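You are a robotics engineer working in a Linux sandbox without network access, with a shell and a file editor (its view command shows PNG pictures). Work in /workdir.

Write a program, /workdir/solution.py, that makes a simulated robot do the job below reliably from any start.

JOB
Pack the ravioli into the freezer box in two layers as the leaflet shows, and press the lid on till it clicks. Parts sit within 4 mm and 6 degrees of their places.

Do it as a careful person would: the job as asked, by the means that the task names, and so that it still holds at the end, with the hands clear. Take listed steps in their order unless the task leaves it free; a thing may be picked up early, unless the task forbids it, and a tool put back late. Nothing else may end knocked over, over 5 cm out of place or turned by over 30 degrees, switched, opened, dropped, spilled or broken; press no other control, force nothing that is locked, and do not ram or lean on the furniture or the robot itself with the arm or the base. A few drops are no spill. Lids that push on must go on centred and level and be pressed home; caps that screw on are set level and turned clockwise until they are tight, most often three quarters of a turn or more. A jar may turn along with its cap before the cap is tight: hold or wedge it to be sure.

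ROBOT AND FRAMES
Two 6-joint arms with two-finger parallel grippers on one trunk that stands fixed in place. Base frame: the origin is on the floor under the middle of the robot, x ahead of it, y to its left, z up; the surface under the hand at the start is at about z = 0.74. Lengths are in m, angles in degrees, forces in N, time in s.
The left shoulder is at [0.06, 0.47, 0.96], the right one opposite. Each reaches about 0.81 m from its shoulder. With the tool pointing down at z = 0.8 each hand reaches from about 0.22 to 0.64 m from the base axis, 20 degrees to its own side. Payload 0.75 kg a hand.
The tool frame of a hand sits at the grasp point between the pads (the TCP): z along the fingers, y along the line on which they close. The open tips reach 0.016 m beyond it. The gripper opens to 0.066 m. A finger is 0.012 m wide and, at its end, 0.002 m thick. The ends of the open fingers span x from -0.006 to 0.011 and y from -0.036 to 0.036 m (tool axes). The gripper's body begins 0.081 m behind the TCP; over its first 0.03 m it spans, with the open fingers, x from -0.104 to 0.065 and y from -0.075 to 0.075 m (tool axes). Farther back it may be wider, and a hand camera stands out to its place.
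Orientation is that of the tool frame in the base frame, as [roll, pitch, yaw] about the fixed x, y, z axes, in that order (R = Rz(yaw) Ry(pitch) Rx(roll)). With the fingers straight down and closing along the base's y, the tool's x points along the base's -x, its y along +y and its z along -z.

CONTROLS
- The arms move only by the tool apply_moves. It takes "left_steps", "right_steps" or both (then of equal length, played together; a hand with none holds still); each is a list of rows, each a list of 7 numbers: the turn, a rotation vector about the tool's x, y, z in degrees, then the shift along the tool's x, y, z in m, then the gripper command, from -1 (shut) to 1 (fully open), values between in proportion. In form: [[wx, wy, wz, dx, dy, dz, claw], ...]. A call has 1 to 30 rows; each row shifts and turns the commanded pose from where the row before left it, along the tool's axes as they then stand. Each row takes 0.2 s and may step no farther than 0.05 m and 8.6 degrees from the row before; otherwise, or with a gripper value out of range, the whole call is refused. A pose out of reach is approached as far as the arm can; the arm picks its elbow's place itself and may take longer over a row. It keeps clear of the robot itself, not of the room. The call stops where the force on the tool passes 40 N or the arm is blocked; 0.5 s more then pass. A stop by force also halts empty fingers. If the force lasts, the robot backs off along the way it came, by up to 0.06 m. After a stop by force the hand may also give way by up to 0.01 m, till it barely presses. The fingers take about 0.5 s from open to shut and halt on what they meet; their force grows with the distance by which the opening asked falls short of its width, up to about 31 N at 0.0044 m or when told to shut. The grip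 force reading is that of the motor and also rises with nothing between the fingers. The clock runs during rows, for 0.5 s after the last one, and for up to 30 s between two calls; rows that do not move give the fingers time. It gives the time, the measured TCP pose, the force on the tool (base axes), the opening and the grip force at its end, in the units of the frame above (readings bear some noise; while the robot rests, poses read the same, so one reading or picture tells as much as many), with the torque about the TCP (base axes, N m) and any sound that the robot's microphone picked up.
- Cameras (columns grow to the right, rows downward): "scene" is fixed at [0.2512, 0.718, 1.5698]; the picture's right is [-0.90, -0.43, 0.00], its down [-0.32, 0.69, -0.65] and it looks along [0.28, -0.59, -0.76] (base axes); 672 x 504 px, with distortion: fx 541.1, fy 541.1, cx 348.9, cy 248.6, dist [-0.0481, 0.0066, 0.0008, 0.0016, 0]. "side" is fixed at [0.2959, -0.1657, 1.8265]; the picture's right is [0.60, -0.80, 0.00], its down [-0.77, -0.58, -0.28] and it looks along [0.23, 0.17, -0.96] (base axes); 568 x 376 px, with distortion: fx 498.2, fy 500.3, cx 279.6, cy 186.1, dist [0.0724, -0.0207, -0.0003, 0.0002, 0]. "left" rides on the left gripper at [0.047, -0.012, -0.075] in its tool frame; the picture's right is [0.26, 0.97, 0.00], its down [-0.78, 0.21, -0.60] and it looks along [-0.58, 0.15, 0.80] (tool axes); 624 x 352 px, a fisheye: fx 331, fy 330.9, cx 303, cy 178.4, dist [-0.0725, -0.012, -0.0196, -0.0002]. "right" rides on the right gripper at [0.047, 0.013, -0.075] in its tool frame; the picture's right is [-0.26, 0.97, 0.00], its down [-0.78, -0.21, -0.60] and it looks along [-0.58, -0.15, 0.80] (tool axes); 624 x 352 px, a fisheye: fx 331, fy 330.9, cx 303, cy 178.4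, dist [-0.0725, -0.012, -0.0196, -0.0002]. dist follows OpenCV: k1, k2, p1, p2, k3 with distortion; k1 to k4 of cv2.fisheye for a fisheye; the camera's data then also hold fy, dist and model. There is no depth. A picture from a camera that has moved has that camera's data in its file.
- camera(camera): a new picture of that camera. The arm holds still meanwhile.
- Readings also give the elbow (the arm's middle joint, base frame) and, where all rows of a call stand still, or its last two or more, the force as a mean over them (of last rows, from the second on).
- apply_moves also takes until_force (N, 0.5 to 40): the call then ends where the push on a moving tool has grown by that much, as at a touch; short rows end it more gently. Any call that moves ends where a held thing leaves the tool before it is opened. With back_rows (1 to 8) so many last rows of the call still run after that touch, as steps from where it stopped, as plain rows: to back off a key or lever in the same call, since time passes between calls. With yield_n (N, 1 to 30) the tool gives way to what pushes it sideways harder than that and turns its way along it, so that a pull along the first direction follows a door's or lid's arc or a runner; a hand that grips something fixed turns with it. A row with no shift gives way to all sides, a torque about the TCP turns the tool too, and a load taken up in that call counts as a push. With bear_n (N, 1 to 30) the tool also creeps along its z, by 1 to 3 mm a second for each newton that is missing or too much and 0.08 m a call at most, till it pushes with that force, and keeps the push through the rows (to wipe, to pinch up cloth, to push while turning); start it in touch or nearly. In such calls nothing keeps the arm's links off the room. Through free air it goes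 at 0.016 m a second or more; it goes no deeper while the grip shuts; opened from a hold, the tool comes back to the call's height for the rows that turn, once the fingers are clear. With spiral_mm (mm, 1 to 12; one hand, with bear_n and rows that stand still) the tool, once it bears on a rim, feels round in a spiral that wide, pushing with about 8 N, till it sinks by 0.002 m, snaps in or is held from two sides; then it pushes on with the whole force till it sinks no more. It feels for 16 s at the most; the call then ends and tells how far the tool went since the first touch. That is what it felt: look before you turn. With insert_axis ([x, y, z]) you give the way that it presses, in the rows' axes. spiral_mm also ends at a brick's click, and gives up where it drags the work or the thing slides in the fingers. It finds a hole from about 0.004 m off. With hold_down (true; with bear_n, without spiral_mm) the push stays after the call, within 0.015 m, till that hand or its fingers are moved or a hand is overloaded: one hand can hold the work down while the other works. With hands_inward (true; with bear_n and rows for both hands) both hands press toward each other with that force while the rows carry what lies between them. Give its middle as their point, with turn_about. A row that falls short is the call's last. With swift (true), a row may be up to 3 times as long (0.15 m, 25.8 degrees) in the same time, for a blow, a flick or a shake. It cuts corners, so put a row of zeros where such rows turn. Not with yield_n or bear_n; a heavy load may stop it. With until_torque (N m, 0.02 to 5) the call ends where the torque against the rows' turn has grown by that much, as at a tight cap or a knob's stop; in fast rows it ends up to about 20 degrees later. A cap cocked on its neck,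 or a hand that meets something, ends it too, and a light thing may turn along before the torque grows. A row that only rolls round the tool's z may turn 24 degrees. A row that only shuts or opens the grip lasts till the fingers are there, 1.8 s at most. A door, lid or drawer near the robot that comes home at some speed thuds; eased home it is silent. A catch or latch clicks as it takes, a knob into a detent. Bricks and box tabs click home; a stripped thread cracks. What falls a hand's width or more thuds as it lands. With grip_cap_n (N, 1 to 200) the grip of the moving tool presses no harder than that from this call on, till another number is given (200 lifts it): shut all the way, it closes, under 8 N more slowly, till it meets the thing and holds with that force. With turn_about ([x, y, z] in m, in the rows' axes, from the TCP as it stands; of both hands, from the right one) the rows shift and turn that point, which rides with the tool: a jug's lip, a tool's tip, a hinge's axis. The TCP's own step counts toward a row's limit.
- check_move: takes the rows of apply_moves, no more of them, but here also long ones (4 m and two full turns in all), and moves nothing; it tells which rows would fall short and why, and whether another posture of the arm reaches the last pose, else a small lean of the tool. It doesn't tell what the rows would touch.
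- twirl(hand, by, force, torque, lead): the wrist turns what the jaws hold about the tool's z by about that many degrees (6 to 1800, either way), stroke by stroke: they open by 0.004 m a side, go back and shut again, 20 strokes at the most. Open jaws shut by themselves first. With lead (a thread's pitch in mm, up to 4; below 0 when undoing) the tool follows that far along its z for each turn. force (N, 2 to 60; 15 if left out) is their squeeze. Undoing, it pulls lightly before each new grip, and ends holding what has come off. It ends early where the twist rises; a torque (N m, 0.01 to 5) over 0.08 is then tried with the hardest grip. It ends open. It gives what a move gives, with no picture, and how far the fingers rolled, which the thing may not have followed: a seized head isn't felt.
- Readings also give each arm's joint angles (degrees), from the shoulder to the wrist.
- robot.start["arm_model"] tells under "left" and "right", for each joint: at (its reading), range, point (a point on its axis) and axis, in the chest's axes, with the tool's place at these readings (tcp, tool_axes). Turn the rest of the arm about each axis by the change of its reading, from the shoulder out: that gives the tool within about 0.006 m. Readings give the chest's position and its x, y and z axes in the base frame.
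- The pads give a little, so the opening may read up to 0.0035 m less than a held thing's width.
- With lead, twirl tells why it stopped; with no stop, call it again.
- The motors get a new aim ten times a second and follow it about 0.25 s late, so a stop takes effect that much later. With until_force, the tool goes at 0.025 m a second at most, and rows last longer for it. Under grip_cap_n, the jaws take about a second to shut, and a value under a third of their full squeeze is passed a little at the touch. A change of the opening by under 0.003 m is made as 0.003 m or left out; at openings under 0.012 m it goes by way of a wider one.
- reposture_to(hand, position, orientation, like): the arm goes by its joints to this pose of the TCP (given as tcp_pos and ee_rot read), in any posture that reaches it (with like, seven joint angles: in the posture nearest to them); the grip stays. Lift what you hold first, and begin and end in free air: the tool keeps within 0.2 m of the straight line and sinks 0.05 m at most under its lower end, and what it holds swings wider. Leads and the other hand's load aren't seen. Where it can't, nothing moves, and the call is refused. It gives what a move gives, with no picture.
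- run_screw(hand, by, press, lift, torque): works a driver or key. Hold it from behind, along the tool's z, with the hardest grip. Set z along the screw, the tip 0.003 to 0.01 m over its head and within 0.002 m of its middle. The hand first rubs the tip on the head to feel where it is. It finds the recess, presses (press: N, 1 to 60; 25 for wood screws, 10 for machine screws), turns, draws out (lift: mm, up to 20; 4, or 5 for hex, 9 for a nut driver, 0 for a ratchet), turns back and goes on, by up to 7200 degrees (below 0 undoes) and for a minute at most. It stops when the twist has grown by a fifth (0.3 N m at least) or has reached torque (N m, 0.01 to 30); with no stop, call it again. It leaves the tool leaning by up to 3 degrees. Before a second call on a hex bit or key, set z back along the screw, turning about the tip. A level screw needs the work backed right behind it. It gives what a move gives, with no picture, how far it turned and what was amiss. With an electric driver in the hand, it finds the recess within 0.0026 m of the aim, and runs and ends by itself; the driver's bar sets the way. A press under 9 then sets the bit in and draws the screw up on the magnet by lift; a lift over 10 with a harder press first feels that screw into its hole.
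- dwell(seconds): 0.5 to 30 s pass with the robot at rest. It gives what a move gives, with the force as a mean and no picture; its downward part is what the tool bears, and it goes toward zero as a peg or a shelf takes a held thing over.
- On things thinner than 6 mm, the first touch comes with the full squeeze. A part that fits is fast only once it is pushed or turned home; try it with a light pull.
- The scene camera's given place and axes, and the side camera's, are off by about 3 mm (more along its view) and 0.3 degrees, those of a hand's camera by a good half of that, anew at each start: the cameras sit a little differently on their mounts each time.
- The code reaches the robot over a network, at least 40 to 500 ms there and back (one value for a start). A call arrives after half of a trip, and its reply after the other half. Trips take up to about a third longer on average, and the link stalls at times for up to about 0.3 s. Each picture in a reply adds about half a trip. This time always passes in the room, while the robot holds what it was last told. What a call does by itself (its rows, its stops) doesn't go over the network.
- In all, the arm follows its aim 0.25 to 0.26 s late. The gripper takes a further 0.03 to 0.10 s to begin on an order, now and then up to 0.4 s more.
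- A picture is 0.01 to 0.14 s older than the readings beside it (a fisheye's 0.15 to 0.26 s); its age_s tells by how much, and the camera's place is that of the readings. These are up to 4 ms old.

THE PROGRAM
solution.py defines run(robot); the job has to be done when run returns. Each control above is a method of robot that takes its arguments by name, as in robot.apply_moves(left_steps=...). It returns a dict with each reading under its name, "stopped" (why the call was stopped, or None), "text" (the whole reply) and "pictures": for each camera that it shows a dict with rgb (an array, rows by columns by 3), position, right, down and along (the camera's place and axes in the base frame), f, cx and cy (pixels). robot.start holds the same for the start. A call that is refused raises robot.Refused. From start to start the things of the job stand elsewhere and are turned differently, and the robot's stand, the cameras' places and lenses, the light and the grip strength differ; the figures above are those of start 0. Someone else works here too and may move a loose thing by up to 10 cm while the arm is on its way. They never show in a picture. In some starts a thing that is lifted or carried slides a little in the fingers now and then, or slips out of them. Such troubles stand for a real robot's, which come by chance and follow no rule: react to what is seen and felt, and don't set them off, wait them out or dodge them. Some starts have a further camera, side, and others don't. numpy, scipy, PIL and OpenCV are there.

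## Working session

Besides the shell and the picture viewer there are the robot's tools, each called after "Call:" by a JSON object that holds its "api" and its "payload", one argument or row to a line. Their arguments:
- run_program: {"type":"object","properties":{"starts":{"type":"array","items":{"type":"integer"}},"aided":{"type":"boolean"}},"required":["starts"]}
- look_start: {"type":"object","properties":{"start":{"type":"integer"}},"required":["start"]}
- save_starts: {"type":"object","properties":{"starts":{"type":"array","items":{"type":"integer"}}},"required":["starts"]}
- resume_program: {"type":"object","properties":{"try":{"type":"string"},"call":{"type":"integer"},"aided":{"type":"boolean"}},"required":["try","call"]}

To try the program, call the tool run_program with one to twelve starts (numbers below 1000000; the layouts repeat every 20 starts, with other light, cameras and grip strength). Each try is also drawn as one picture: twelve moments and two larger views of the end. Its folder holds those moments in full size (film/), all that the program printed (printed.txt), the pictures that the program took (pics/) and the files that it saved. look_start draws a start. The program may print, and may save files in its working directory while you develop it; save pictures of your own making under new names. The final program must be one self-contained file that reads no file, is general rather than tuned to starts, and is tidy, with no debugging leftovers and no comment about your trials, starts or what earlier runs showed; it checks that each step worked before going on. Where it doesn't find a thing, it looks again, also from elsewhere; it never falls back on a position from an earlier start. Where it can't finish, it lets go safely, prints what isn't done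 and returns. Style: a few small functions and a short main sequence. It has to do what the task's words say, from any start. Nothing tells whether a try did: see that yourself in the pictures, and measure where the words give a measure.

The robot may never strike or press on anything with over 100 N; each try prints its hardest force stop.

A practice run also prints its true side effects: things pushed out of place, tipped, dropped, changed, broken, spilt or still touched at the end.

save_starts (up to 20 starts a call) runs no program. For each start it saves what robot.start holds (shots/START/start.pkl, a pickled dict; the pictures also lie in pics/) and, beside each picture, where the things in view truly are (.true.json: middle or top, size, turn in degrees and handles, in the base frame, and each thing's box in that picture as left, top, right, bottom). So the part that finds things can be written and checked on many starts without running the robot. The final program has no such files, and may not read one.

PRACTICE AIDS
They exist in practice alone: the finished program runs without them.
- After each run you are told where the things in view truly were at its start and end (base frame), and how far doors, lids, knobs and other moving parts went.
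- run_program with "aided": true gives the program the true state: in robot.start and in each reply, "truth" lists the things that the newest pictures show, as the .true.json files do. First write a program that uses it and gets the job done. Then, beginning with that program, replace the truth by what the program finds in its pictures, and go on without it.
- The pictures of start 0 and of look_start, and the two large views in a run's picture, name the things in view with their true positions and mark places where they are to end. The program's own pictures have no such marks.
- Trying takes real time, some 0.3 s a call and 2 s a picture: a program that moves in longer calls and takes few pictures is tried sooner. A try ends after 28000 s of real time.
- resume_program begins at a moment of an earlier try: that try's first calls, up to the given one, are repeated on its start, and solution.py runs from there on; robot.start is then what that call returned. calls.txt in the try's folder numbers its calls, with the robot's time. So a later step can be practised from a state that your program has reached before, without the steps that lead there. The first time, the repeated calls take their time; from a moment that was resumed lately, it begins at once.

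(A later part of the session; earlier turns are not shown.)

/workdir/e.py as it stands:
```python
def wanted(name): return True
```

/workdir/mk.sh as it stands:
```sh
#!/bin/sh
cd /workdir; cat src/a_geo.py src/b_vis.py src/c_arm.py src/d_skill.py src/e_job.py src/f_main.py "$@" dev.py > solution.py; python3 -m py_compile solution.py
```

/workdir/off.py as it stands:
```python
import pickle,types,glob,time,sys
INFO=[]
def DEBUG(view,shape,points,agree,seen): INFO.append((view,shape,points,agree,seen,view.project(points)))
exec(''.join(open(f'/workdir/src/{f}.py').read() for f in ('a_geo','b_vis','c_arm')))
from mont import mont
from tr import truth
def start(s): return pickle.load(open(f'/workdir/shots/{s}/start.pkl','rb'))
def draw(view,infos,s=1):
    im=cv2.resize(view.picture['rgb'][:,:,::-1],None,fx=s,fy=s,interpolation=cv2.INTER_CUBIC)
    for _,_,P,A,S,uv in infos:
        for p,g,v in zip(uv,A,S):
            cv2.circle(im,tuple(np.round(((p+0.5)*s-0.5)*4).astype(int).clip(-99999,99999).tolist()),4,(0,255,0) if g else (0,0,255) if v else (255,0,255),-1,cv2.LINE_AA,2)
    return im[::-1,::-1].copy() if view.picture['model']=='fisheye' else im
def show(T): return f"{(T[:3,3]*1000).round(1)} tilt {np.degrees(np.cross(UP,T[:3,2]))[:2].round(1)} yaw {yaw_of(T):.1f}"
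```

```bash
cd /workdir && cat src/b_vis.py
```

```text
# ---------------------------------------------------------------- shapes of the things (mm)

TABLE_Z, BOARD_Z = 0.740, 0.752


def slab(length, width, levels, radius=0.0, at=(0, 0)):
    """Corners of a block with rounded upright edges; levels lists (height, inset)."""
    angle = np.radians(np.add.outer([0, 90, 180, 270], [0, 30, 60, 90]).ravel())
    signs = np.repeat([[1, 1], [-1, 1], [-1, -1], [1, -1]], 4, axis=0)
    rings = []
    for z, inset in levels:
        r = max(radius - inset, 0)
        ring = signs * (np.array([length, width]) / 2 - inset - r) + r * np.c_[np.cos(angle), np.sin(angle)]
        rings.append(np.c_[ring + at, np.full(16, z)])
    return np.unique(np.vstack(rings).round(6), axis=0) / 1000


def turned(*profile):
    """Points of a round body; the profile lists (radius, height)."""
    angle = np.linspace(0, 2 * np.pi, 32, endpoint=False)
    return np.vstack([np.c_[r * np.cos(angle), r * np.sin(angle), np.full(32, z)] for r, z in profile]) / 1000


class Shape:
    """A thing as convex parts of one colour, and how thick it is where the fingers hold it.

    Its frame is at the middle of its foot, with x along its length.
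    """

    def __init__(self, name, colour, hold, *parts, mouth=None):
        self.name, self.colour, self.hold, self.parts, self.mouth = name, colour, hold / 1000, parts, mouth
        self.size = np.ptp(np.vstack(parts), axis=0)
        self.round, self.broad = self.size[0] < 0.05, self.size[1] > 0.1


BOARD = Shape("board", "wood", 0, slab(320, 880, [(-12, 0), (0, 0)], 10))
BOX = Shape("box", "white", 2.5, slab(192, 132, [(0, 0), (54, 0)], 6), mouth=slab(187, 127, [(54, 0)], 3.5))
SHELF = Shape("shelf", "white", 4, slab(183, 123, [(0, 0), (12, 0)], 3), slab(60, 4, [(0, 0), (26, 0)]))
LID = Shape("lid", "blue", 14, slab(199, 139, [(0, 0), (7, 0), (9, 1), (10, 3)], 7), slab(70, 14, [(10, 0), (25, 0)], 2))
LONG = Shape("long divider", "blue", 3, slab(184, 3, [(0, 0), (22, 0)]))
SHORT = Shape("short divider", "blue", 3, slab(124, 3, [(0, 0), (22, 0)]))
RAVIOLI = {colour: Shape(colour + " raviolo", colour, 33, turned((22.3, 0), (22.3, 2)),
                         turned((16.7, 2), (16.7, 9), (15.6, 12), (13, 14.8), (8, 16.6), (1, 17)))
           for colour in ("orange", "pink", "green")}


def silhouette(points, eye):
    """Corners of a convex part's outline as seen from the eye, and the outward normals of its sides."""
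    rays = (points - eye) / norm(points - eye, axis=1, keepdims=True)
    ahead = rays.mean(0) / norm(rays.mean(0))
    flat = rays @ np.linalg.svd(ahead[None])[2][1:].T / np.maximum(rays @ ahead, 0.02)[:, None]
    corners = points[cv2.convexHull(flat.astype(np.float32), returnPoints=False)[:, 0]]
    normals = np.cross(corners - eye, np.roll(corners, -1, 0) - eye)
    normals /= norm(normals, axis=1, keepdims=True) + 1e-15
    return corners, normals * -np.sign((normals @ ahead).sum())


def outline(parts, pose, eye, spacing):
    """Evenly spaced points on a thing's outline, with their outward normals."""
    hulls, found = [silhouette(apply(pose, part), eye) for part in parts], []
    for corners, normals in hulls:
        sides = np.roll(corners, -1, 0) - corners
        run = np.r_[0, np.cumsum(norm(sides, axis=1) + 1e-12)]
        along = np.arange(spacing / 2, run[-1], spacing)
        k = np.searchsorted(run, along) - 1
        points = corners[k] + sides[k] * ((along - run[k]) / np.diff(run)[k])[:, None]
        free = np.ones(len(points), bool)
        for other, planes in hulls:
            free &= other is corners or ((points - eye) @ planes.T).max(1) > 0.0008
        found.append(np.c_[points, normals[k]][free])
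    return np.hsplit(np.vstack(found), 2)


# ---------------------------------------------------------------- seeing

CUES = {  # weights of log red, green and blue, and the range that tells the colour from its surroundings
    "wood": ((1, 0, -1), -0.03, 0.4), "white": ((-1.8, 0, 1.8), -0.6, 0.3), "light": ((0.2, 0.3, 0.3), -0.8, 1),
    "blue": ((-0.6, 0, 0.6), 0.03, 1), "cool": ((-0.8, 0, 0.8), -1, 1), "orange": ((0.8, 0, -0.8), 0.38, 1),
    "pink": ((0.6, -0.95, 0.35), 0.05, 1), "green": ((-0.7, 1.3, -0.6), 0.1, 1)}


def camera_pose(picture):
    return frame(picture["position"], R=turn(rotvec(np.array([picture[k] for k in ("right", "down", "along")]).T)))


class View:
    """A picture and the pose that it was taken from. The robot's own dark parts count as unseen."""

    def __init__(self, picture, pose=None):
        self.picture, self.pose = picture, camera_pose(picture) if pose is None else pose
        self.rgb = cv2.GaussianBlur(picture["rgb"].astype(np.float32), (0, 0), 0.8)
        self.log = np.log(self.rgb + 12)
        bright = self.rgb.max(2)
        white = np.median(self.log[self.rgb.min(2) >= np.percentile(self.rgb.min(2), 90)], axis=0)
        self.log -= white
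        dark = (bright < 0.4 * np.percentile(bright, 90)) & (np.ptp(self.log, axis=2) < 0.4)
        dark = cv2.morphologyEx(dark.astype(np.uint8), cv2.MORPH_OPEN, np.ones((7, 7), np.uint8))
        self.unseen = cv2.dilate(dark, np.ones((7, 7), np.uint8)) > 0
        self.cues = {}

    @property
    def eye(self):
        return self.pose[:3, 3]

    def project(self, points):
        x, y, z = np.moveaxis((points - self.eye) @ self.pose[:3, :3], -1, 0)
        pic, r = self.picture, np.hypot(x, y) + 1e-12
        angle, d = np.arctan2(r, z), pic["dist"]
        if pic["model"] == "fisheye":
            k = angle * np.polyval([*d[::-1], 1], np.minimum(angle, 1.15) ** 2) / r
        else:
            plain = np.tan(np.minimum(angle, 1.0))
            k = plain * np.polyval([d[1], d[0], 1], plain ** 2) / r
        return np.stack([x * k * pic["f"] + pic["cx"], y * k * pic["fy"] + pic["cy"]], -1)

    def cover(self, parts, pose):
        """The pixels that convex parts at this pose cover, with a margin."""
        cover = np.zeros(self.unseen.shape, np.uint8)
        for part in parts:
            cv2.fillPoly(cover, [self.project(outline([part], pose, self.eye, 0.002)[0]).round().astype(np.int32)], 1)
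        return cv2.dilate(cover, np.ones((13, 13), np.uint8)) > 0

    def hide(self, shape, pose):
        self.unseen, self.cues = self.unseen | self.cover(shape.parts, pose), {}

    def sample(self, colour, pixels):
        """How much of a colour there is at these pixels; nan where they are unseen."""
        if colour not in self.cues:
            weights, low, high = CUES[colour]
            cue = (np.exp(self.log) if colour == "cool" else self.log) @ weights
            cue = np.minimum(cue, 0.8 - cue) if colour == "white" else cue  # white is neither warm nor blue
            self.cues[colour] = np.where(self.unseen, np.nan, np.clip(cue, low, high)).astype(np.float32)
        return cv2.remap(self.cues[colour], pixels.astype(np.float32), None, cv2.INTER_LINEAR, borderValue=np.nan)


def candidates(view, shape, around, span, turns=range(-90, 90, 6), cell=0.004):
    """Level poses within the span (x, y) of a pose, best first, where the outline has colour contrast."""
    half, rim = np.ceil(np.array(span) / cell).astype(int), int(norm(shape.size) / 2 / cell) + 4
    grid = np.stack(np.meshgrid(*[np.arange(-n - rim, n + rim + 1, 0.5) * cell for n in half], [0], indexing="ij"), -1)
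    layers, scores, turns = {}, [], [0] if shape.round else turns

    def window(height, offset):
        if height not in layers:
            layers[height] = cv2.pyrDown(view.sample(shape.colour, view.project(apply(around, grid[:, :, 0] + UP * height))))
        i, j = np.round(offset[:2] / cell).astype(int) + rim
        return layers[height][i:i + 2 * half[0] + 1, j:j + 2 * half[1] + 1]

    for yaw in turns:
        points, normals = outline(shape.parts, frame(yaw=yaw), apply(inv(around), view.eye), norm(shape.size) / 24)
        steps = normals * 1.2 * cell / norm(normals[:, :2], axis=1, keepdims=True)
        contrast = np.array([window(z, p - step) - window(z, p + step)
                             for p, step, z in zip(points, steps, np.round(points[:, 2] / 0.006) * 0.006)])
        seen = np.isfinite(contrast).sum(0)
        scores.append(np.nansum(np.clip(contrast, -0.1, 0.15), 0) / (0.15 * (seen + 0.3 * len(points))))
    scores = np.array(scores)
    while scores.max() > 0.15:
        k, i, j = np.unravel_index(scores.argmax(), scores.shape)
        yield around @ frame([*(([i, j] - half) * cell), 0], turns[k])
        scores[max(k - 3, 0):k + 4, max(i - 6, 0):i + 7, max(j - 6, 0):j + 7] = 0


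def edges(view, shape, pose, reach):
    """Outline points, their normals in the picture, and the edge strength at offsets along these normals."""
    points, normals = outline(shape.parts, pose, view.eye, min(0.004, norm(shape.size) / 40))
    outer = len(points)
    if shape.mouth is not None:
        inner, outward = outline([shape.mouth], pose, view.eye, 0.004)
        points, normals = np.r_[points, inner], np.r_[normals, -outward]
    pixels = view.project(points)
    tangents = view.project(points + 1e-4 * np.cross(normals, points - view.eye)) - pixels
    across = tangents[:, ::-1] * (1, -1) / norm(tangents, axis=1, keepdims=True)
    across *= np.sign(((view.project(points + 1e-4 * normals) - pixels) * across).sum(1))[:, None]
    offsets = np.arange(-reach - 1, reach + 1.1, 0.5)
    lines = pixels[:, None] + offsets[:, None] * across[:, None]

    def fall(cue):
        values = view.sample(cue, lines)
        return values[:, :-4] - values[:, 4:]

    drop = fall(shape.colour)
    if shape.colour == "white":  # a white rim also shows by being lighter than what lies beside it
        lighter = np.maximum(2 * fall("light"), 0) * (apply(inv(pose), points)[:, 2:] > 0.011)
        drop = np.r_[(drop + lighter)[:outer], 1.5 * lighter[outer:]]
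    if shape.colour == "blue":  # blur shifts a dark edge on the log scale, but not on the plain one
        drop = np.where(cv2.dilate(np.nan_to_num(drop), np.ones((1, 13))) > 0.04, fall("cool"), drop)
    strength = np.maximum(cv2.blur(np.nan_to_num(drop), (1, 3)) - 0.035, 0) ** 2
    strength /= strength.max(1, keepdims=True) + 0.004
    return points, across, strength, np.isfinite(drop[:, 2 * reach])


Fit = namedtuple("Fit", "pose share change doubt")


def fit(view, shape, guess, prior):
    """Draw the outline onto the picture's edges, as far as the guess's covariance (prior) allows.

    Gives the pose, the share of the outline that agrees, the change from the guess and its covariance.
    """
    change, firmness = np.zeros(6), inv(prior)
    for width in (12, 8, 5, 3, 2, 1.5):
        pose, reach = nudged(guess, change), int(2 * width + 1)
        points, across, strength, seen = edges(view, shape, pose, reach)
        offsets = np.arange(-reach, reach + 0.1, 0.5)
        moved = [view.project(apply(nudged(pose, nudge) @ inv(pose), points)) for nudge in np.eye(6) * 1e-5]
        slopes = ((np.array(moved) - view.project(points)) * across).sum(2).T / 1e-5
        step = np.zeros(6)
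        for _ in range(4):
            pull = strength * np.exp(-0.5 * ((offsets - (slopes @ step)[:, None]) / width) ** 2)
            gaps, best = pull @ offsets / (pull.sum(1) + 1e-9), pull.max(1)
            weights = best / (best + 0.15) * 25 / ((seen.sum() + 20) * (0.5 + width ** 2))
            left = inv(slopes.T * weights @ slopes + firmness)
            step = left @ (slopes.T * weights @ gaps - firmness @ change)
        change = change + step
    agree = seen & (best > 0.3) & (abs(gaps - slopes @ step) < 1.2)
    return Fit(nudged(guess, change), agree.sum() / (0.75 * seen.sum() + 0.25 * len(seen)), change, left)
```

```bash
cd /workdir && cat src/d_skill.py
```

```text
# ---------------------------------------------------------------- finding, taking and setting down

TOLERANCE = 0.0035  # the most that a part may be seen off its place


class Thing:
    """A thing of the job, with the pose where an arm has seen it last, and how far from there to search."""

    def __init__(self, arm, shape, pose, span=0.15):
        self.arm, self.shape, self.span, self.failed_grasps = arm, shape, span, []
        self.slot = np.s_[12:18] if shape is BOX else np.s_[18:24]
        self.put(pose)

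    def floor(self, pose):
        return BOARD_Z if inset(self.arm, pose) > 0 else TABLE_Z

    def may_be_at(self, pose):
        return True

    def put(self, pose, arm=None):
        """Note that the thing is now about here, and which arm is to see to it."""
        self.arm, self.seen = arm or self.arm, False
        self.pose, self.arm.covariance = self.afresh(pose)

    def afresh(self, pose):
        """The resting pose and the filter's covariance if the thing has newly come about here."""
        flat = inset(self.arm, pose) > (0.03 if self.shape.round else 0)
        covariance = self.arm.covariance.copy()
        covariance[self.slot] = covariance[:, self.slot] = 0
        tilt = 0.15 if flat else 12 if self.shape.round else 2
        covariance[self.slot, self.slot] = doubt((12, 12, 0.6 if flat else 6), (tilt, tilt, 5))
        return frame((*pose[:2, 3], self.floor(pose)), yaw_of(pose)), covariance

    def shaken(self):
        """The filter's covariance if the thing has been bumped."""
        covariance = self.arm.covariance.copy()
        covariance[self.slot, self.slot] += doubt((4, 4, 0), (0, 0, 2))
        return covariance

    def spot(self, view, span, turns):
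        """Measure the thing where it was, or else within the span. Tells whether it is seen."""
        arm, tries, unsure = self.arm, [], 0 if self.seen else 0.12
        others = filter(self.may_be_at, candidates(view, self.shape, self.afresh(self.pose)[0], span, turns))
        for guess, covariance, handicap in chain([(self.pose, arm.covariance, unsure), (self.pose, self.shaken(), unsure + 0.06)],
                                                 ((*self.afresh(other), 0.15) for other in islice(others, 8))):
            slopes = np.c_[-arm.slopes(guess[:3, 3]), np.eye(24)[self.slot, 12:]]
            prior = slopes @ covariance @ slopes.T + (doubt(2.5, 0.8) if arm.blinkered else doubt(0.3, 0.2))
            found = fit(view, self.shape, guess, prior)
            likely = found.change[:3] @ inv(prior[:3, :3]) @ found.change[:3] < 16 and self.may_be_at(found.pose)
            if likely and found.share > 0.28 + 2.2 * handicap and norm((found.pose - self.pose)[:2, 3]) < 1.3 * span[0]:
                gain = covariance @ slopes.T @ inv(prior)
                tries.append((found.share - handicap, guess, gain @ found.change,
                              covariance - gain @ (prior - found.doubt) @ gain.T))
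                if tries[-1][0] > 0.72:
                    break
        if tries:
            _, guess, change, arm.covariance = max(tries, key=lambda entry: entry[0])
            self.pose, self.seen, arm.errors = nudged(guess, change[self.slot]), True, arm.errors + change[:12]
        return bool(tries)


class Part(Thing):
    """A thing that has its place in or on the box."""

    def __init__(self, shape, pose, box, place, span=0.13):
        self.box, self.place, self.packed = box, place, False
        self.tolerance = 0.0023 if shape.round else TOLERANCE
        super().__init__(box.arm, shape, pose, span)

    def inside(self, pose):
        return (abs(apply(inv(self.box.pose), pose[:3, 3])) < BOX.size / 2)[:2].all()

    def floor(self, pose):
        return self.box.pose[2, 3] + self.place[2, 3] if self.inside(pose) else super().floor(pose)

    def may_be_at(self, pose):
        """What lies elsewhere in the box is packed already."""
        return not self.inside(pose) or norm((pose - self.pose)[:2, 3]) < 0.028

    def is_home(self):
        off = inv(self.box.pose @ self.place) @ self.pose
        note("misfit", self.shape.name, show(off))
        askew = not self.shape.round and abs(wrap(yaw_of(off), 180)) > 4
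        return norm(off[:2, 3]) < self.tolerance and abs(off[2, 3]) < 0.003 and norm(off[:2, 2]) < 0.06 and not askew


def gap(shape, pose, other):
    """How far the corners of a thing lie apart between two poses."""
    corners = np.zeros((1, 3)) if shape.round else shape.parts[0]
    return norm(apply(pose, corners) - apply(other, corners), axis=1).max()


def find_board(robot):
    for name in ("scene", "side", "left", "right"):
        if name in robot.start["pictures"]:
            view, tilt = View(robot.start["pictures"][name]), 3 if name in ("left", "right") else 0.3
            guesses = candidates(view, BOARD, frame((0.47, 0, BOARD_Z)), (0.2, 0.3), range(-21, 22, 3), 0.008)
            fits = [fit(view, BOARD, guess, doubt((20, 20, 4), (tilt, tilt, 3))) for guess in islice(guesses, 4)]
            if fits and (best := max(fits, key=lambda found: found.share)).share > 0.5:
                return frame((*best.pose[:2, 3], BOARD_Z), yaw_of(best.pose))
    raise Trouble("the board was not found")


def inset(arm, pose):
    """How far a place lies inside the edge of the board."""
    return (BOARD.size / 2 - abs(apply(inv(arm.board), pose[:3, 3])))[:2].min()


def look(arm):
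    """A view from the hand. What the hand holds is measured in it, and then left out."""
    view = arm.view()
    if arm.load:
        camera, view.pose, reach = view.pose, inv(arm.pose) @ view.pose, lever(arm.held[:3, 3])
        firm, slid = (fit(view, arm.load.shape, arm.held, reach @ spread @ reach.T)
                      for spread in (doubt((0.8, 0.3, 0.6), (0.2, 0.5, 0.2)), doubt((4, 0.5, 4), (0.5, 8, 0.5))))
        arm.held, view.pose = (slid if slid.share > max(firm.share + 0.08, 0.35) else firm).pose, camera
        view.hide(arm.load.shape, arm.pose @ arm.held)
    return view


def look_at(arm, *things):
    """Measure anew things that should still be where they were."""
    view = look(arm)
    for thing in things:
        if not thing.spot(view, 0.55 * thing.shape.size[:2] + 0.01, range(-12, 13, 4)):
            raise Trouble(f"the {thing.shape.name} is not where it was")


def survey(arm, place, swing=0, distance=0.17):
    """Go where the hand's camera overlooks a place: ahead of it, or beside a broad thing that it holds."""
    aside, line = (-25, (-0.13, 0.26, 0.16)) if arm.blinkered else (0, distance * np.array((-0.42, 0, 0.9)))
    sight = hand_at((0, 0, 0), bearing(place[:3, 3] - arm.shoulder) + aside + swing)
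    arm.travel(frame(place[:3, 3] - sight[:3, :3] @ line) @ sight)


def find(arm, thing, again=True):
    """Search around where a thing was seen last, from several sides if need be; a thin one across its length."""
    if again:
        thing.put(thing.pose, arm)
    across = wrap(yaw_of(thing.pose) + 90 - bearing(thing.pose[:3, 3] - arm.shoulder), 180)
    first = np.clip(across, -45, 45) if thing.shape in (LONG, SHORT) else 0
    for swing, farther in ((0, 0), (45, 0.03), (-45, 0.03), (20, 0.1), (-20, 0.1)):
        survey(arm, thing.pose, first + swing, 0.11 + 0.4 * thing.span + farther)
        if thing.spot(look(arm), (thing.span + farther,) * 2, range(-90, 90, 6)):
            thing.span = min(thing.span, 0.15)
            return
    thing.span = 0.3
    raise Trouble(f"the {thing.shape.name} was not found")


def approach(arm, thing, stance):
    """Bring the hand to a stance, given in the thing's frame, till it sees the thing where it expects it."""
    for _ in range(4):
        before = thing.pose
        if arm.strain(upright(before) @ stance) > 1.2:
            raise Trouble(f"the {thing.shape.name} is out of reach")
        arm.travel(upright(before) @ stance)
        look_at(arm, thing)
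        if gap(thing.shape, before, thing.pose) < 0.012:
            return
    raise Trouble(f"the {thing.shape.name} could not be located")


def easiest(arm, options):
    """Of (cost, poses, choice) options, the choice that is cheap and whose poses the arm reaches well."""
    def total(option):
        strain = arm.strain(*option[1])
        return option[0] + strain ** 2 + 100 * max(strain - 1, 0)
    return min(options, key=total)[2]


def rib_grasps(height, offsets=(0,), leans=range(-15, 31, 5)):
    """Costs and poses of the hand on an upright rib along the x of a thing."""
    return [(abs(lean) / 20, frame(yaw=end) @ hand_at((offset, 0, height), 0, lean))
            for offset, end, lean in product(offsets, (0, 180), leans)]


def reaches(arm, thing, grasps):
    return min(arm.strain(upright(thing.pose) @ grasp) for _, grasp in grasps) <= 1


def choose_grasp(arm, thing, grasps, goals=None):
    """A cheap grasp, unlike those that failed, with which the hand also gets the thing to one of the goals."""
    pose = upright(thing.pose)
    return easiest(arm, [(cost + abs(wrap(yaw_of(goal) - yaw_of(pose))) / 180 + sum(norm(grasp - old) < 0.4 for old in thing.failed_grasps),
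                          [pose @ grasp, goal @ grasp], grasp) for (cost, grasp), goal in product(grasps, goals or [pose])])


def pick(arm, thing, grasps, goals=None):
    """Close in on a thing, looking twice on the way, and grip it: a raviolo gently, and inside its flange."""
    grasp = choose_grasp(arm, thing, grasps, goals)
    approach(arm, thing, raised(grasp, 0.055))
    if thing.shape.round:
        arm.grip(0.04)
    approach(arm, thing, raised(grasp, 0.018))
    thing.failed_grasps.append(grasp)
    arm.ease(upright(thing.pose) @ grasp, 0.0015, 3)
    arm.grip(0, grip_cap_n=3 if thing.shape.round else 31)
    if not 0.5 * thing.shape.hold < arm.width < thing.shape.hold + 0.002:
        raise Trouble(f"the {thing.shape.name} was not gripped")
    thing.failed_grasps.clear()
    off = inv(arm.pose) @ thing.pose @ grasp  # the pads square the thing up, all but this much in their plane
    arm.load, arm.held = thing, frame(off[:3, 3] * (1, 0, 1), R=turn(rotvec(off[:3, :3]) * (0, 1, 0))) @ inv(grasp)
    if thing.shape.round:
        arm.held[1, 3] = 0


def lift(arm):
    arm.move(raised(arm.pose, 0.03), speed=0.04)
    look(arm)


def let_go(arm, room=0.02, rise=0.06):
    """Open by this much, draw the fingers up, and open them fully."""
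    if arm.load:
        arm.unload()
    arm.grip(arm.width + room)
    arm.move(raised(arm.pose, rise), speed=0.06)
    arm.grip(OPEN)


def set_down(arm, pose, height=None):
    """Carry the held thing to a free place, high up or at this height."""
    goal = pose @ inv(arm.held)
    if height is None:
        arm.travel(raised(goal, 0.02))
    else:
        arm.move(raised(arm.pose, height), raised(goal, height), speed=0.07)
    arm.move(goal, speed=0.04)
    let_go(arm)
```

```bash
cd /workdir && cat src/e_job.py src/f_main.py dev.py
```

```text
# ---------------------------------------------------------------- the steps of the job

FLOOR, SHELF_REST, SHELF_FLOOR, LID_REST, RIM = 0.004, 0.026, 0.029, 0.047, 0.054  # heights in the box
LEAN = -17  # leaning back like this, the fingers fit into a cell
LEANS = range(0, 46, 5)  # leaning forward, they reach farther


def park_lid(arm, lid):
    """Lay the lid on the table beside the board, which frees the wood in front of the right arm."""
    rests = [arm.board @ frame((-0.03, -0.545, TABLE_Z - BOARD_Z), yaw) for yaw in (0, 180)]
    if not arm.load:
        find(arm, lid)
        pick(arm, lid, rib_grasps(0.014), rests)
    set_down(arm, easiest(arm, [(0, [rest @ inv(arm.held)], rest) for rest in rests]))


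def bring_box(arm, box):
    """Carry the box by a wall to where the right hand reaches all of its cells."""
    goals = [arm.board @ frame((0.072, -0.295, 0), yaw) for yaw in (90, 270)]
    grasps = [(0.3 * cost + abs(grasp[0, 3]) / 0.06, frame(yaw=wall) @ frame((0, half, 0)) @ grasp)
              for wall, half, most in ((0, 0.065, 0.06), (180, 0.065, 0.06), (90, 0.095, 0.035), (270, 0.095, 0.035))
              for cost, grasp in rib_grasps(0.034, np.linspace(-most, most, 5), range(-15, 26, 5))]
    if not arm.load:
        find(arm, box)
        pick(arm, box, grasps, goals)
    goal = easiest(arm, [(abs(wrap(yaw_of(goal) - yaw_of(box.pose))) / 180, [goal @ inv(arm.held)], goal) for goal in goals])
    set_down(arm, goal, 0.04)
    find(arm, box)
    if norm((goal - box.pose)[:2, 3]) > 0.025:
        raise Trouble("the box did not arrive")


def take(arm, part, grasps):
    """Have a part in hand so that the hand also reaches its place. Gives that place, either way round."""
    box, places = part.box, [part.place @ frame(yaw=yaw) for yaw in (0, 180)]
    if not arm.load:
        pick(arm, part, grasps, [box.pose @ place for place in places])
        lift(arm)
    if arm.blinkered:
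        find(arm, box, again=False)
    hands = [box.pose @ place @ inv(arm.held) for place in places]
    return easiest(arm, [(abs(arm.twist(hand) - arm.twist(arm.pose)) / 360, [hand], place) for hand, place in zip(hands, places)])


def lower(arm, *goals, **options):
    """Go slowly down through the poses, and feel that nothing holds the part up."""
    arm.move(*goals, speed=0.02, **options)
    if (arm.pose - goals[-1])[2, 3] > 0.004:
        raise Trouble(f"the {arm.load.shape.name} does not go down")


def release(arm, part, room, rise):
    """Leave a part in its place, and see that it sits right. Each miss makes the check a little milder."""
    let_go(arm, room, rise)
    part.seen = True
    look_at(arm, part.box, part)
    if not part.is_home():
        part.tolerance = min(part.tolerance + 0.0003, TOLERANCE)
        raise Trouble(f"the {part.shape.name} is off its place")


def draw_closer(arm, divider):
    """Take a short divider by its near end and slide it along its stand."""
    pick(arm, divider, rib_grasps(0.013, (-0.05,), range(20, 41, 5)))
    end = np.sign(apply(inv(divider.pose), arm.pose[:3, 3])[0])
    arm.move(frame(0.044 * end * divider.pose[:3, 0]) @ arm.pose, speed=0.02)
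    let_go(arm)
    look_at(arm, divider)


def fit_divider(arm, divider):
    """Lower a divider slantwise into the box, turn it in line with its guides, and slide it down them."""
    box, grasps = divider.box, rib_grasps(0.012)
    if divider.shape is SHORT:  # the fingers must fit between the long divider and the wall
        grasps = [grasp for lean in range(0, 31, 5) for grasp in rib_grasps(0.012, [lean / 5000 - 0.02], [lean])]
    if not arm.load:
        find(arm, divider)
        if divider.is_home():
            return
        if not reaches(arm, divider, grasps):
            draw_closer(arm, divider)
    slot, slants = take(arm, divider, grasps), [frame(yaw=side * (18 if divider.shape is LONG else 24)) for side in (1, -1)]

    def aim(height, change=np.eye(4)):
        return raised(slot @ change, height) @ inv(arm.held)

    slant = easiest(arm, [(0, [box.pose @ aim(0.06, slant)], slant) for slant in slants])
    approach(arm, box, frame(-0.06 * np.cross(aim(0)[:3, 1], UP)) @ aim(0.07))
    approach(arm, box, aim(0.06, slant))
    arm.ease(box.pose @ aim(0.055, slant), 0.002)
    arm.move(box.pose @ aim(0.034, slant), box.pose @ aim(0.032), speed=0.04)
    look_at(arm, box)
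    arm.ease(box.pose @ aim(0.026))
    lower(arm, box.pose @ aim(0), until_force=12)
    release(arm, divider, 0.012, 0.07)


def dome_grasps(raviolo, leans, cost=lambda hand: 0):
    """Costs and poses of the hand on a raviolo's dome, with the tips' lower corners clear of its flange."""
    hands = [hand_at(raviolo.pose[:3, 3] + UP * max(0.0075, 0.0038 + lean / 8000), heading, lean)
             for heading, lean in product(range(0, 360, 10), leans)]
    return [(cost(hand), inv(upright(raviolo.pose)) @ hand) for hand in hands]


def resting(arm, place, heading, lean):
    """The pose of the hand that has the lowest edge of the held raviolo at the height of a place."""
    hand = hand_at((0, 0, 0), heading, lean)
    return frame(place - (hand @ arm.held)[:3, 3] + UP * 0.023 * norm((hand @ arm.held)[:2, 2])) @ hand


def stock(arm):
    """The middle of the left half of the board, where the ravioli lie."""
    return arm.board @ frame((0.03, 0.31, 0))


def stand_by(arm):
    survey(arm, stock(arm), 0, 0.23)


def ferry(arm, raviolo, relay):
    """Bring a raviolo from the left half of the board to the place that both hands reach."""
    def awkward(hand):  # at the board's edge, both fingers should be equally far from it
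        depths = np.clip([inset(arm, hand @ frame((0, side, 0))) for side in (-0.035, 0.035)], -0.02, 0.02)
        return abs(depths[0] - depths[1]) / 0.01 + abs(hand[2, 0] + 0.3) / 0.3 + abs(arm.twist(hand)) / 90

    if not arm.load:
        find(arm, raviolo)
        grasps = dome_grasps(raviolo, LEANS, lambda hand: abs(hand[2, 0] + 0.45) + abs(arm.twist(hand)) / 20)
        approach(arm, raviolo, raised(choose_grasp(arm, raviolo, grasps), 0.07) @ frame((0.02, 0, 0)))
        pick(arm, raviolo, dome_grasps(raviolo, LEANS, awkward))
        lift(arm)
    hands = [resting(arm, relay + UP * 0.002, bearing(relay - arm.shoulder) + swing, lean)
             for swing, lean in product((-15, 0, 15), range(0, 46, 3))]
    goal = easiest(arm, [(6 * norm((hand @ arm.held)[:2, 2]), [hand], hand) for hand in hands])
    arm.travel(raised(goal, 0.02))
    arm.move(goal, speed=0.04)
    let_go(arm, 0.02, 0.04)
    stand_by(arm)


def cell_heading(arm, box, cell):
    """The heading, in the box's frame, at which a hand that leans back is clear of a cell's walls."""
    corner = abs(cell[0]) > 0.031
    inward, swings = bearing(-np.sign(cell) * (corner, 1, 0)), range(-9, 10, 3) if corner else range(-30, 31, 5)
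    return easiest(arm, [(abs(swing) / 18, [box.pose @ hand_at(cell, inward + swing, LEAN)], inward + swing) for swing in swings])


def cell_grasp(arm, raviolo):
    """A grasp on a raviolo that lies in a cell: high, and drawn towards the cell's middle, to clear its walls."""
    box = raviolo.box
    x, y, z = apply(inv(box.pose), raviolo.pose[:3, 3])
    cell = np.array((0.062 * round(x / 0.062), 0.032 * np.sign(y), z))
    hand = hand_at(raviolo.pose[:3, 3] + UP * 0.011, cell_heading(arm, box, cell) + yaw_of(box.pose), LEAN)
    aside = np.clip(apply(inv(hand) @ box.pose, cell)[1] / 2, -0.003, 0.003)
    return inv(upright(raviolo.pose)) @ hand @ frame((0, aside, 0))


def lay_raviolo(arm, raviolo):
    """Put a raviolo into its cell. It is let go just above the floor, so that the fingers don't drag its flange."""
    box, cell = raviolo.box, raviolo.place[:3, 3]
    heading = cell_heading(arm, box, cell)

    def aim(height):
        return resting(arm, cell + UP * height, heading, LEAN)

    if not arm.load:
        grasps = dome_grasps(raviolo, [LEAN], lambda hand: abs(wrap(heading_of(hand) - heading - yaw_of(box.pose))) / 360)
        pick(arm, raviolo, [(0, cell_grasp(arm, raviolo))] if raviolo.inside(raviolo.pose) else grasps)
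        lift(arm)
    approach(arm, box, aim(0.062 - cell[2]))
    arm.move(box.pose @ aim(0.024), speed=0.04)
    arm.ease(box.pose @ aim(0.0037))
    note("at", show(frame(-cell) @ inv(box.pose) @ arm.pose @ arm.held))
    release(arm, raviolo, 0.007, 0.065)


def pack_raviolo(left, right, raviolo):
    """Fetch a raviolo with the left hand, unless the right one has it within reach, and lay it."""
    spots = apply(left.board, [(-0.125, 0, 0), (-0.08, -0.078, 0), (-0.08, 0.078, 0)])  # where the dividers stood
    relay = min(spots, key=lambda spot: max(norm(spot - arm.shoulder) for arm in (left, right)))

    def beyond():
        return not reaches(right, raviolo, dome_grasps(raviolo, [LEAN]))

    if not (left.load or right.load or beyond()):
        find(right, raviolo)
        if raviolo.is_home():
            return
    if left.load or not right.load and beyond():
        survey(right, raviolo.box.pose)
        ferry(left, raviolo, relay)
        raviolo.put(raviolo.pose, right)
    lay_raviolo(right, raviolo)


def nestle(arm, place, side, depth):
    """Dip a corner of the held part past the box's rim, inside (side 1) or outside (-1), draw it against the walls
    and level it. Gives the part's place as the walls have shown it, with the hand's pull on them eased."""
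    corner = np.sign(apply(inv(place), arm.shoulder)) * (1, 1, 0)
    pivot, rim = corner * arm.load.shape.size / 2, RIM - arm.load.place[2, 3]

    def aim(height, pull, tilt):
        tilted = frame(pivot + side * pull * corner, R=turn(tilt * np.cross(UP, corner) * np.radians((7, 5, 0))))
        return raised(place @ tilted @ frame(-pivot), rim + height) @ inv(arm.held)

    arm.travel(aim(0.02, -0.004, 1))
    look(arm)
    arm.ease(aim(0.005, -0.004, 1), 0.002, 3)
    lower(arm, aim(-depth, -0.004, 1), until_force=12)
    lower(arm, aim(-depth, 0.005, 1), aim(-depth, 0.005, 0))
    return frame((*(arm.pose @ arm.held)[:2, 3], place[2, 3]), R=place[:3, :3]) @ frame(-0.0015 * side * corner)


def fit_shelf(arm, shelf):
    """Lower the shelf onto the dividers. White on white, it is checked by how deep it goes."""
    if shelf.packed:
        return
    if not arm.load:
        find(arm, shelf)
    place = take(arm, shelf, rib_grasps(0.011))
    goal = nestle(arm, shelf.box.pose @ place, 1, 0.009) @ inv(arm.held)
    lower(arm, raised(goal, 0.008), until_force=12)
    arm.ease(raised(goal, 0.005), tries=2)
    lower(arm, goal, until_force=12)
    shelf.packed = True
    let_go(arm, 0.012, 0.09)
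    look_at(arm, shelf.box)


def close_lid(arm, lid):
    """Set the lid on the box and press it till it clicks."""
    if "snap" in arm.heard:
        return
    if not arm.load:
        find(arm, lid)
    place = take(arm, lid, rib_grasps(0.014, leans=(-5, 0, 5)))
    goal = nestle(arm, lid.box.pose @ place, -1, 0.0055) @ inv(arm.held)
    arm.move(raised(goal, -0.002), speed=0.02, until_force=6)
    for force in (19, 23, 28):
        if "snap" not in arm.heard:
            press(arm, force)
    press(arm, 2)
    if "snap" not in arm.heard:
        raise Trouble("the lid did not click")
    let_go(arm, 0.02, 0.1)


def press(arm, force):
    arm.send(np.zeros((15, 6)), bear_n=force, insert_axis=[float(v) for v in -UP @ arm.pose[:3, :3]])


# ---------------------------------------------------------------- the job

def plan(left, right):
    """The box, and the steps in their order, each as (what it is, function, arguments)."""
    def on_board(x, y):
        return right.board @ frame((x, y, 0), 90)

    def layer(height, length, width, middle, corners):
        ravioli = [Part(RAVIOLI[corners if x else middle], stock(left), box, frame((x, y, height)), 0.3)
                   for x, y in product((0, length, -length), (-width, width))]
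        return [(raviolo.shape.name, pack_raviolo, left, right, raviolo) for raviolo in ravioli]

    box = Thing(right, BOX, on_board(0.04, 0))
    lid = Part(LID, on_board(0.06, -0.26), box, frame(UP * LID_REST))
    shelf = Part(SHELF, on_board(-0.07, -0.26), box, frame(UP * SHELF_REST))
    dividers = [Part(LONG, on_board(-0.125, 0), box, frame(UP * FLOOR), 0.025),
                *(Part(SHORT, on_board(-0.08, side * 0.078), box, frame((side * 0.031, 0, FLOOR), 90), 0.025) for side in (-1, 1))]
    return box, [("room for the box", park_lid, right, lid), ("box", bring_box, right, box),
                 *((divider.shape.name, fit_divider, right, divider) for divider in dividers),
                 *layer(FLOOR, 0.062, 0.032, "orange", "orange"),
                 ("shelf", fit_shelf, right, shelf),
                 *layer(SHELF_FLOOR, 0.0613, 0.0312, "pink", "green"),
                 ("lid", close_lid, right, lid)]


def rise(arm):
    """Get a hand up and clear, and open it if it is empty."""
    height = max(CLEAR_Z - arm.pose[2, 3], 0.002)
    if arm.load:
        arm.move(raised(arm.pose, height), speed=0.05)
    elif arm.claw < 1 or height > 0.02:
        let_go(arm, 0.005, height)


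def regroup(left, right, box):
    """After a trouble: get the hands out of each other's way, and see where the box is."""
    rise(left)
    rise(right)
    if not left.load:
        stand_by(left)
    if right.load is not box:
        find(right, box)


def attempt(arms, box, step, *arguments):
    """Do a step, starting it again after each trouble. Tells whether it got done."""
    for again in range(8):
        try:
            if again:
                regroup(*arms, box)
            step(*arguments)
            return True
        except Trouble as trouble:
            print(trouble)
    return False


def give_up(arm):
    """Put back what a hand holds, and get the hand clear."""
    with suppress(Trouble):
        if arm.load:
            set_down(arm, arm.load.pose)
    with suppress(Trouble):
        let_go(arm, 0.005)


def run(robot):
    board = find_board(robot)
    arms = left, right = Arm(robot, "left", board), Arm(robot, "right", board)
    stand_by(left)
    box, steps = plan(left, right)
    for index, (name, *step) in enumerate(steps):
        if wanted(name) and not attempt(arms, box, *step):
            for arm in arms:
                give_up(arm)
            print("Not done:", ", ".join(name for name, *_ in steps[index:]))
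            return
        mark(name)
        inbox()
    print("The box is packed and its lid has clicked.")




# ======================= dev wrapper
import pickle as _pk, time as _time, traceback as _tb, builtins as _bi
np.set_printoptions(suppress=True,linewidth=200)
class _Dev:
    n=0; truth=None; log=[]; k=0; pic_call=0; clock=0; out=[]; arm=None
def show(T): return "None" if T is None else f"{(T[:3,3]*1000).round(1)} t{np.degrees(np.cross(UP,T[:3,2]))[:2].round(1)} y{yaw_of(T):.1f}"
def showh(T): return f"{(T[:3,3]*1000).round(1)} hd {heading_of(T):.1f} lean {np.degrees(np.arcsin(-T[2,0])):.1f} roll {np.degrees(np.arcsin(T[2,1])):.1f}"
def note(*a): _Dev.out.append(' '.join(str(x) for x in a))
def say(*a): note(*a); _bi.print(f'[{_Dev.n}]',*a)
print=say
def mark(s): note(f'== {s} call {_Dev.n} clock {_Dev.clock}')
_fit=fit
def fit(view,shape,guess,prior):
    F=_fit(view,shape,guess,prior); T,sc=F[:2]
    _Dev.log.append(dict(call=_Dev.pic_call,cam={k:v for k,v in view.picture.items() if k!='rgb'},pose=view.pose.copy(),shape=shape.name,guess=guess,prior=prior,T=T,sc=sc,truth=_Dev.truth,hidden=getattr(view,'hidden',[])[:],hv=getattr(view,'hv',None)))
    if view.pose[2,3]<0.3: note(f"   hand#{_Dev.pic_call} {shape.name} sc {sc:.2f} d{((T-guess)[:3,3]*1000).round(1)} r{np.degrees(rotvec(T[:3,:3]@guess[:3,:3].T)).round(1)}")
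    return F
_hide=View.hide
def _hd(s,shape,pose): s.hidden=getattr(s,'hidden',[])+[(shape.name,pose)]; return _hide(s,shape,pose)
View.hide=_hd
_hv=hand_view
def hand_view(p,m,w):
    v=_hv(p,m,w); v.hv=(m,w); return v
_spot=Thing.spot
def _sp(s,view,*a,**k):
    n=len(_Dev.log); ok=_spot(s,view,*a,**k); E=_Dev.log[n:]; tr=''; T=s.pose
    C=[t for t in _Dev.truth or [] if s.shape.name in t['name']]
    if C:
        t=min(C,key=lambda t:norm(np.array(t['centre'][:2])-T[:2,3])); tr=f"TRUE {(np.array(t['centre'])*1000).round().astype(int)} y{t['yaw']:.0f} t{t['tilt']}"
    b=min(E,key=lambda e:norm(e['T'][:2,3]-T[:2,3])); 
    for e in E: e['chosen']=e is b
    note(f"   spot#{_Dev.pic_call} {s.shape.name} {'' if ok else 'NOT SEEN'} {show(T)} {[round(float(e['sc']),2) for e in E]} inn{((b['T']-E[0]['guess'])[:3,3]*1000).round(1)} {tr}"+(f" E{np.degrees(s.arm.errors[:6]).round(1)}" if s.shape.broad else ''))
    return ok
Thing.spot=_sp
class _Proxy:
    def __init__(s,r): s._r=r; s.start=r.start; s.Refused=r.Refused; _Dev.truth=r.start.get('truth')
    def __getattr__(s,name):
        f=getattr(s._r,name)
        def call(*a,**k):
            r=f(*a,**k); _Dev.n+=1; _Dev.clock=r.get('clock',_Dev.clock)
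            if name=='camera': _Dev.pic_call=_Dev.n; _Dev.truth=r.get('truth'); cv2.imwrite(f'p{_Dev.n:04d}.png',list(r['pictures'].values())[0]['rgb'][:,:,::-1])
            if r.get('stopped'): (note if 'as much as was asked' in r['stopped'] else say)(f"   !! call {_Dev.n} stopped: {r['stopped'][:130]}")
            for key in r:
                if 'sound' in key or 'heard' in key: say(f"   !! call {_Dev.n} {key}: {r[key]}")
            if any(w in r.get('text','').lower() for w in('sound','microphone','heard','click','thud')): note(f"   !! call {_Dev.n} text:",[l for l in r['text'].split('\n') if any(w in l.lower() for w in('sound','microphone','heard','click','thud'))])
            return r
        return call
_grip=Arm.grip
def _gr(s,w,**k):
    r=_grip(s,w,**k); note(f"   grip#{_Dev.n} {s.side} {w:.4f} {k} -> w {s.width} F {s.reply[s.side+'_gripper_force']} at {showh(s.pose)}"); return r
Arm.grip=_gr
_move=Arm.move
def _mv(s,*g,**k):
    r=_move(s,*g,**k); note(f"      mv#{_Dev.n} {s.side[0]} to {showh(g[-1])} off {((s.pose-g[-1])[:3,3]*1000).round(1)} r{np.degrees(rotvec(s.pose[:3,:3]@g[-1][:3,:3].T)).round(1)} F{s.reply[s.side+'_force']} st {s.strain(g[-1]):.2f}"); return r
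Arm.move=_mv
def tell(*names):
    for t in _Dev.truth or []:
        if any(n in t['name'] for n in names): note('   TRUE',t['name'],t['centre'],t['yaw'],'tilt',t['tilt'])
_run=run
def run(robot):
    try:
        P=_Proxy(robot); _run(P)
        if _Dev.truth: P.camera(camera='right'); note('== FINAL'); inbox()
    except Trouble as t: say('GAVE UP',t)
    except Exception: say(_tb.format_exc()[-500:])
    finally: _pk.dump(_Dev.log,open('log.pkl','wb')); say('END clock',_Dev.clock); open('dev.txt','w').write('\n'.join(_Dev.out)+'\n')
def inbox():
    T=_Dev.truth or []; B=[t for t in T if t['name']=='freezer box']
    if not B: return
    b=frame(np.array(B[0]['centre'])-UP*0.027,B[0]['yaw'])
    for t in T:
        p=apply(inv(b),t['centre'])
        if (abs(p[:2])<(0.1,0.07)).all() and t is not B[0]: note('   INBOX',t['name'],(p*1000).round(1),'tilt',t['tilt'])
    _Dev.log.append(dict(call=_Dev.pic_call,shape='final',truth=T,sc=0))
```

```bash
cd /workdir && ./mk.sh e.py && cat t34.py && cat fin.py seg.sh && ls runs shots | head -60
```

```text
from off import *
class R: start=start(6)
a=Arm(R,'left',np.eye(4)); m=R.start['arm_model']['left']; print(np.array(m['range']).tolist(), (a.points-a.shoulder).round(3).tolist())
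for dist in (0.2,0.24,0.28,0.32,0.38,0.45,0.55,0.65):
    row=[]
    for z in (0.76,0.82):
      for lean in (-17,0,15,30):
        j=a.joints.copy(); goal=hand_at((0.06+dist*np.cos(-.3),0.47+dist*np.sin(-.3),z),np.degrees(-.3),lean)
        for p in a.path(a.pose,goal,0.1): j=a.solve(p@inv(TIP),j)
        row.append(f"{np.degrees(j[4]):4.0f}/{np.degrees(j[2]):3.0f}")
    print(dist,*row)
"""fin.py RUNPREFIX: last known true offsets (mm) of the ravioli from their cells; box frame from box+dividers"""
from ov import *
def boxframe(T):
    B=[t for t in T or [] if t['name']=='freezer box']
    if not B: return None
    c=np.array(B[0]['centre']); P=[t for t in T if 'divider' in t['name'] and norm(np.array(t['centre'])[:2]-c[:2])<0.04 and t['centre'][2]<0.77]
    yaw=np.mean([wrap(t['yaw']-90+90*('short' in t['name']),180)+90 for t in P+B])
    return frame(c*(1,1,0),yaw)
def offs(T):
    b=boxframe(T); out={}
    if b is None: return out
    for t in T:
        p=apply(inv(b),t['centre'])*1000
        if 'raviol' in t['name'] and abs(p[0])<95 and abs(p[1])<65 and p[2]<800:
            up=p[2]>778; i=int(np.clip(round(p[0]/62),-1,1)); c=np.array([i*(61.3 if up else 62),np.sign(p[1])*(31.2 if up else 32)])
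            out[(int(up),i,int(np.sign(p[1])))]=p[:2]-c
    return out
if __name__=='__main__':
  for d in sorted(glob.glob(f'runs/{sys.argv[1]}*')):
    L=load(d[5:]); last={}
    for e in L: last.update(offs(e['truth']))
    print(d[-3:],' '.join(f'{norm(last[k]):.1f}' for k in sorted(last)),'MAX',round(max([norm(v) for v in last.values()] or [0]),1))
#!/bin/bash
# seg.sh RUN lo hi
f=$(ls -d /workdir/runs/*$1 | tail -1)/dev.txt
awk -v lo=$2 -v hi=$3 '{ if (match($0,/#[0-9]+/)) c=substr($0,RSTART+1,RLENGTH-1)+0; if (c>=lo && c<=hi) print }' $f | sed -E 's/\[(0\.[0-9]+|1\.0), [^]]*\] inn/[\1..] inn/; s/ E\[.*//; s/^ +//; s/ roll -?0\.[01] / /; s/ t\[ ?-?0\.[01]? +-?0\.[01]? ?\]//; s/ +/ /g' | grep -v "^hand#\|^INBOX" | cut -c1-${4:-150}
runs:
002_start0
003_start0
004_start0
004_start12
005_start0
005_start3
006_start3
007_start0
007_start6
008_start0
008_start6
009_start0
009_start5
010_start25
010_start29
010_start47
011_start0
011_start5
012_start0
012_start5
013_start0
013_start10
013_start5
014_start0
014_start10
014_start5
015_start1
015_start2
015_start4
016_start11
016_start13
016_start14
016_start15
016_start16
016_start17
016_start18
016_start3
016_start4
016_start7
016_start8
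016_start9
017_start100
017_start101
017_start102
017_start103
017_start104
017_start105
017_start106
017_start107
017_start108
017_start109
017_start110
017_start118
018_start120
018_start121
018_start122
018_start123
018_start124
018_start125
```

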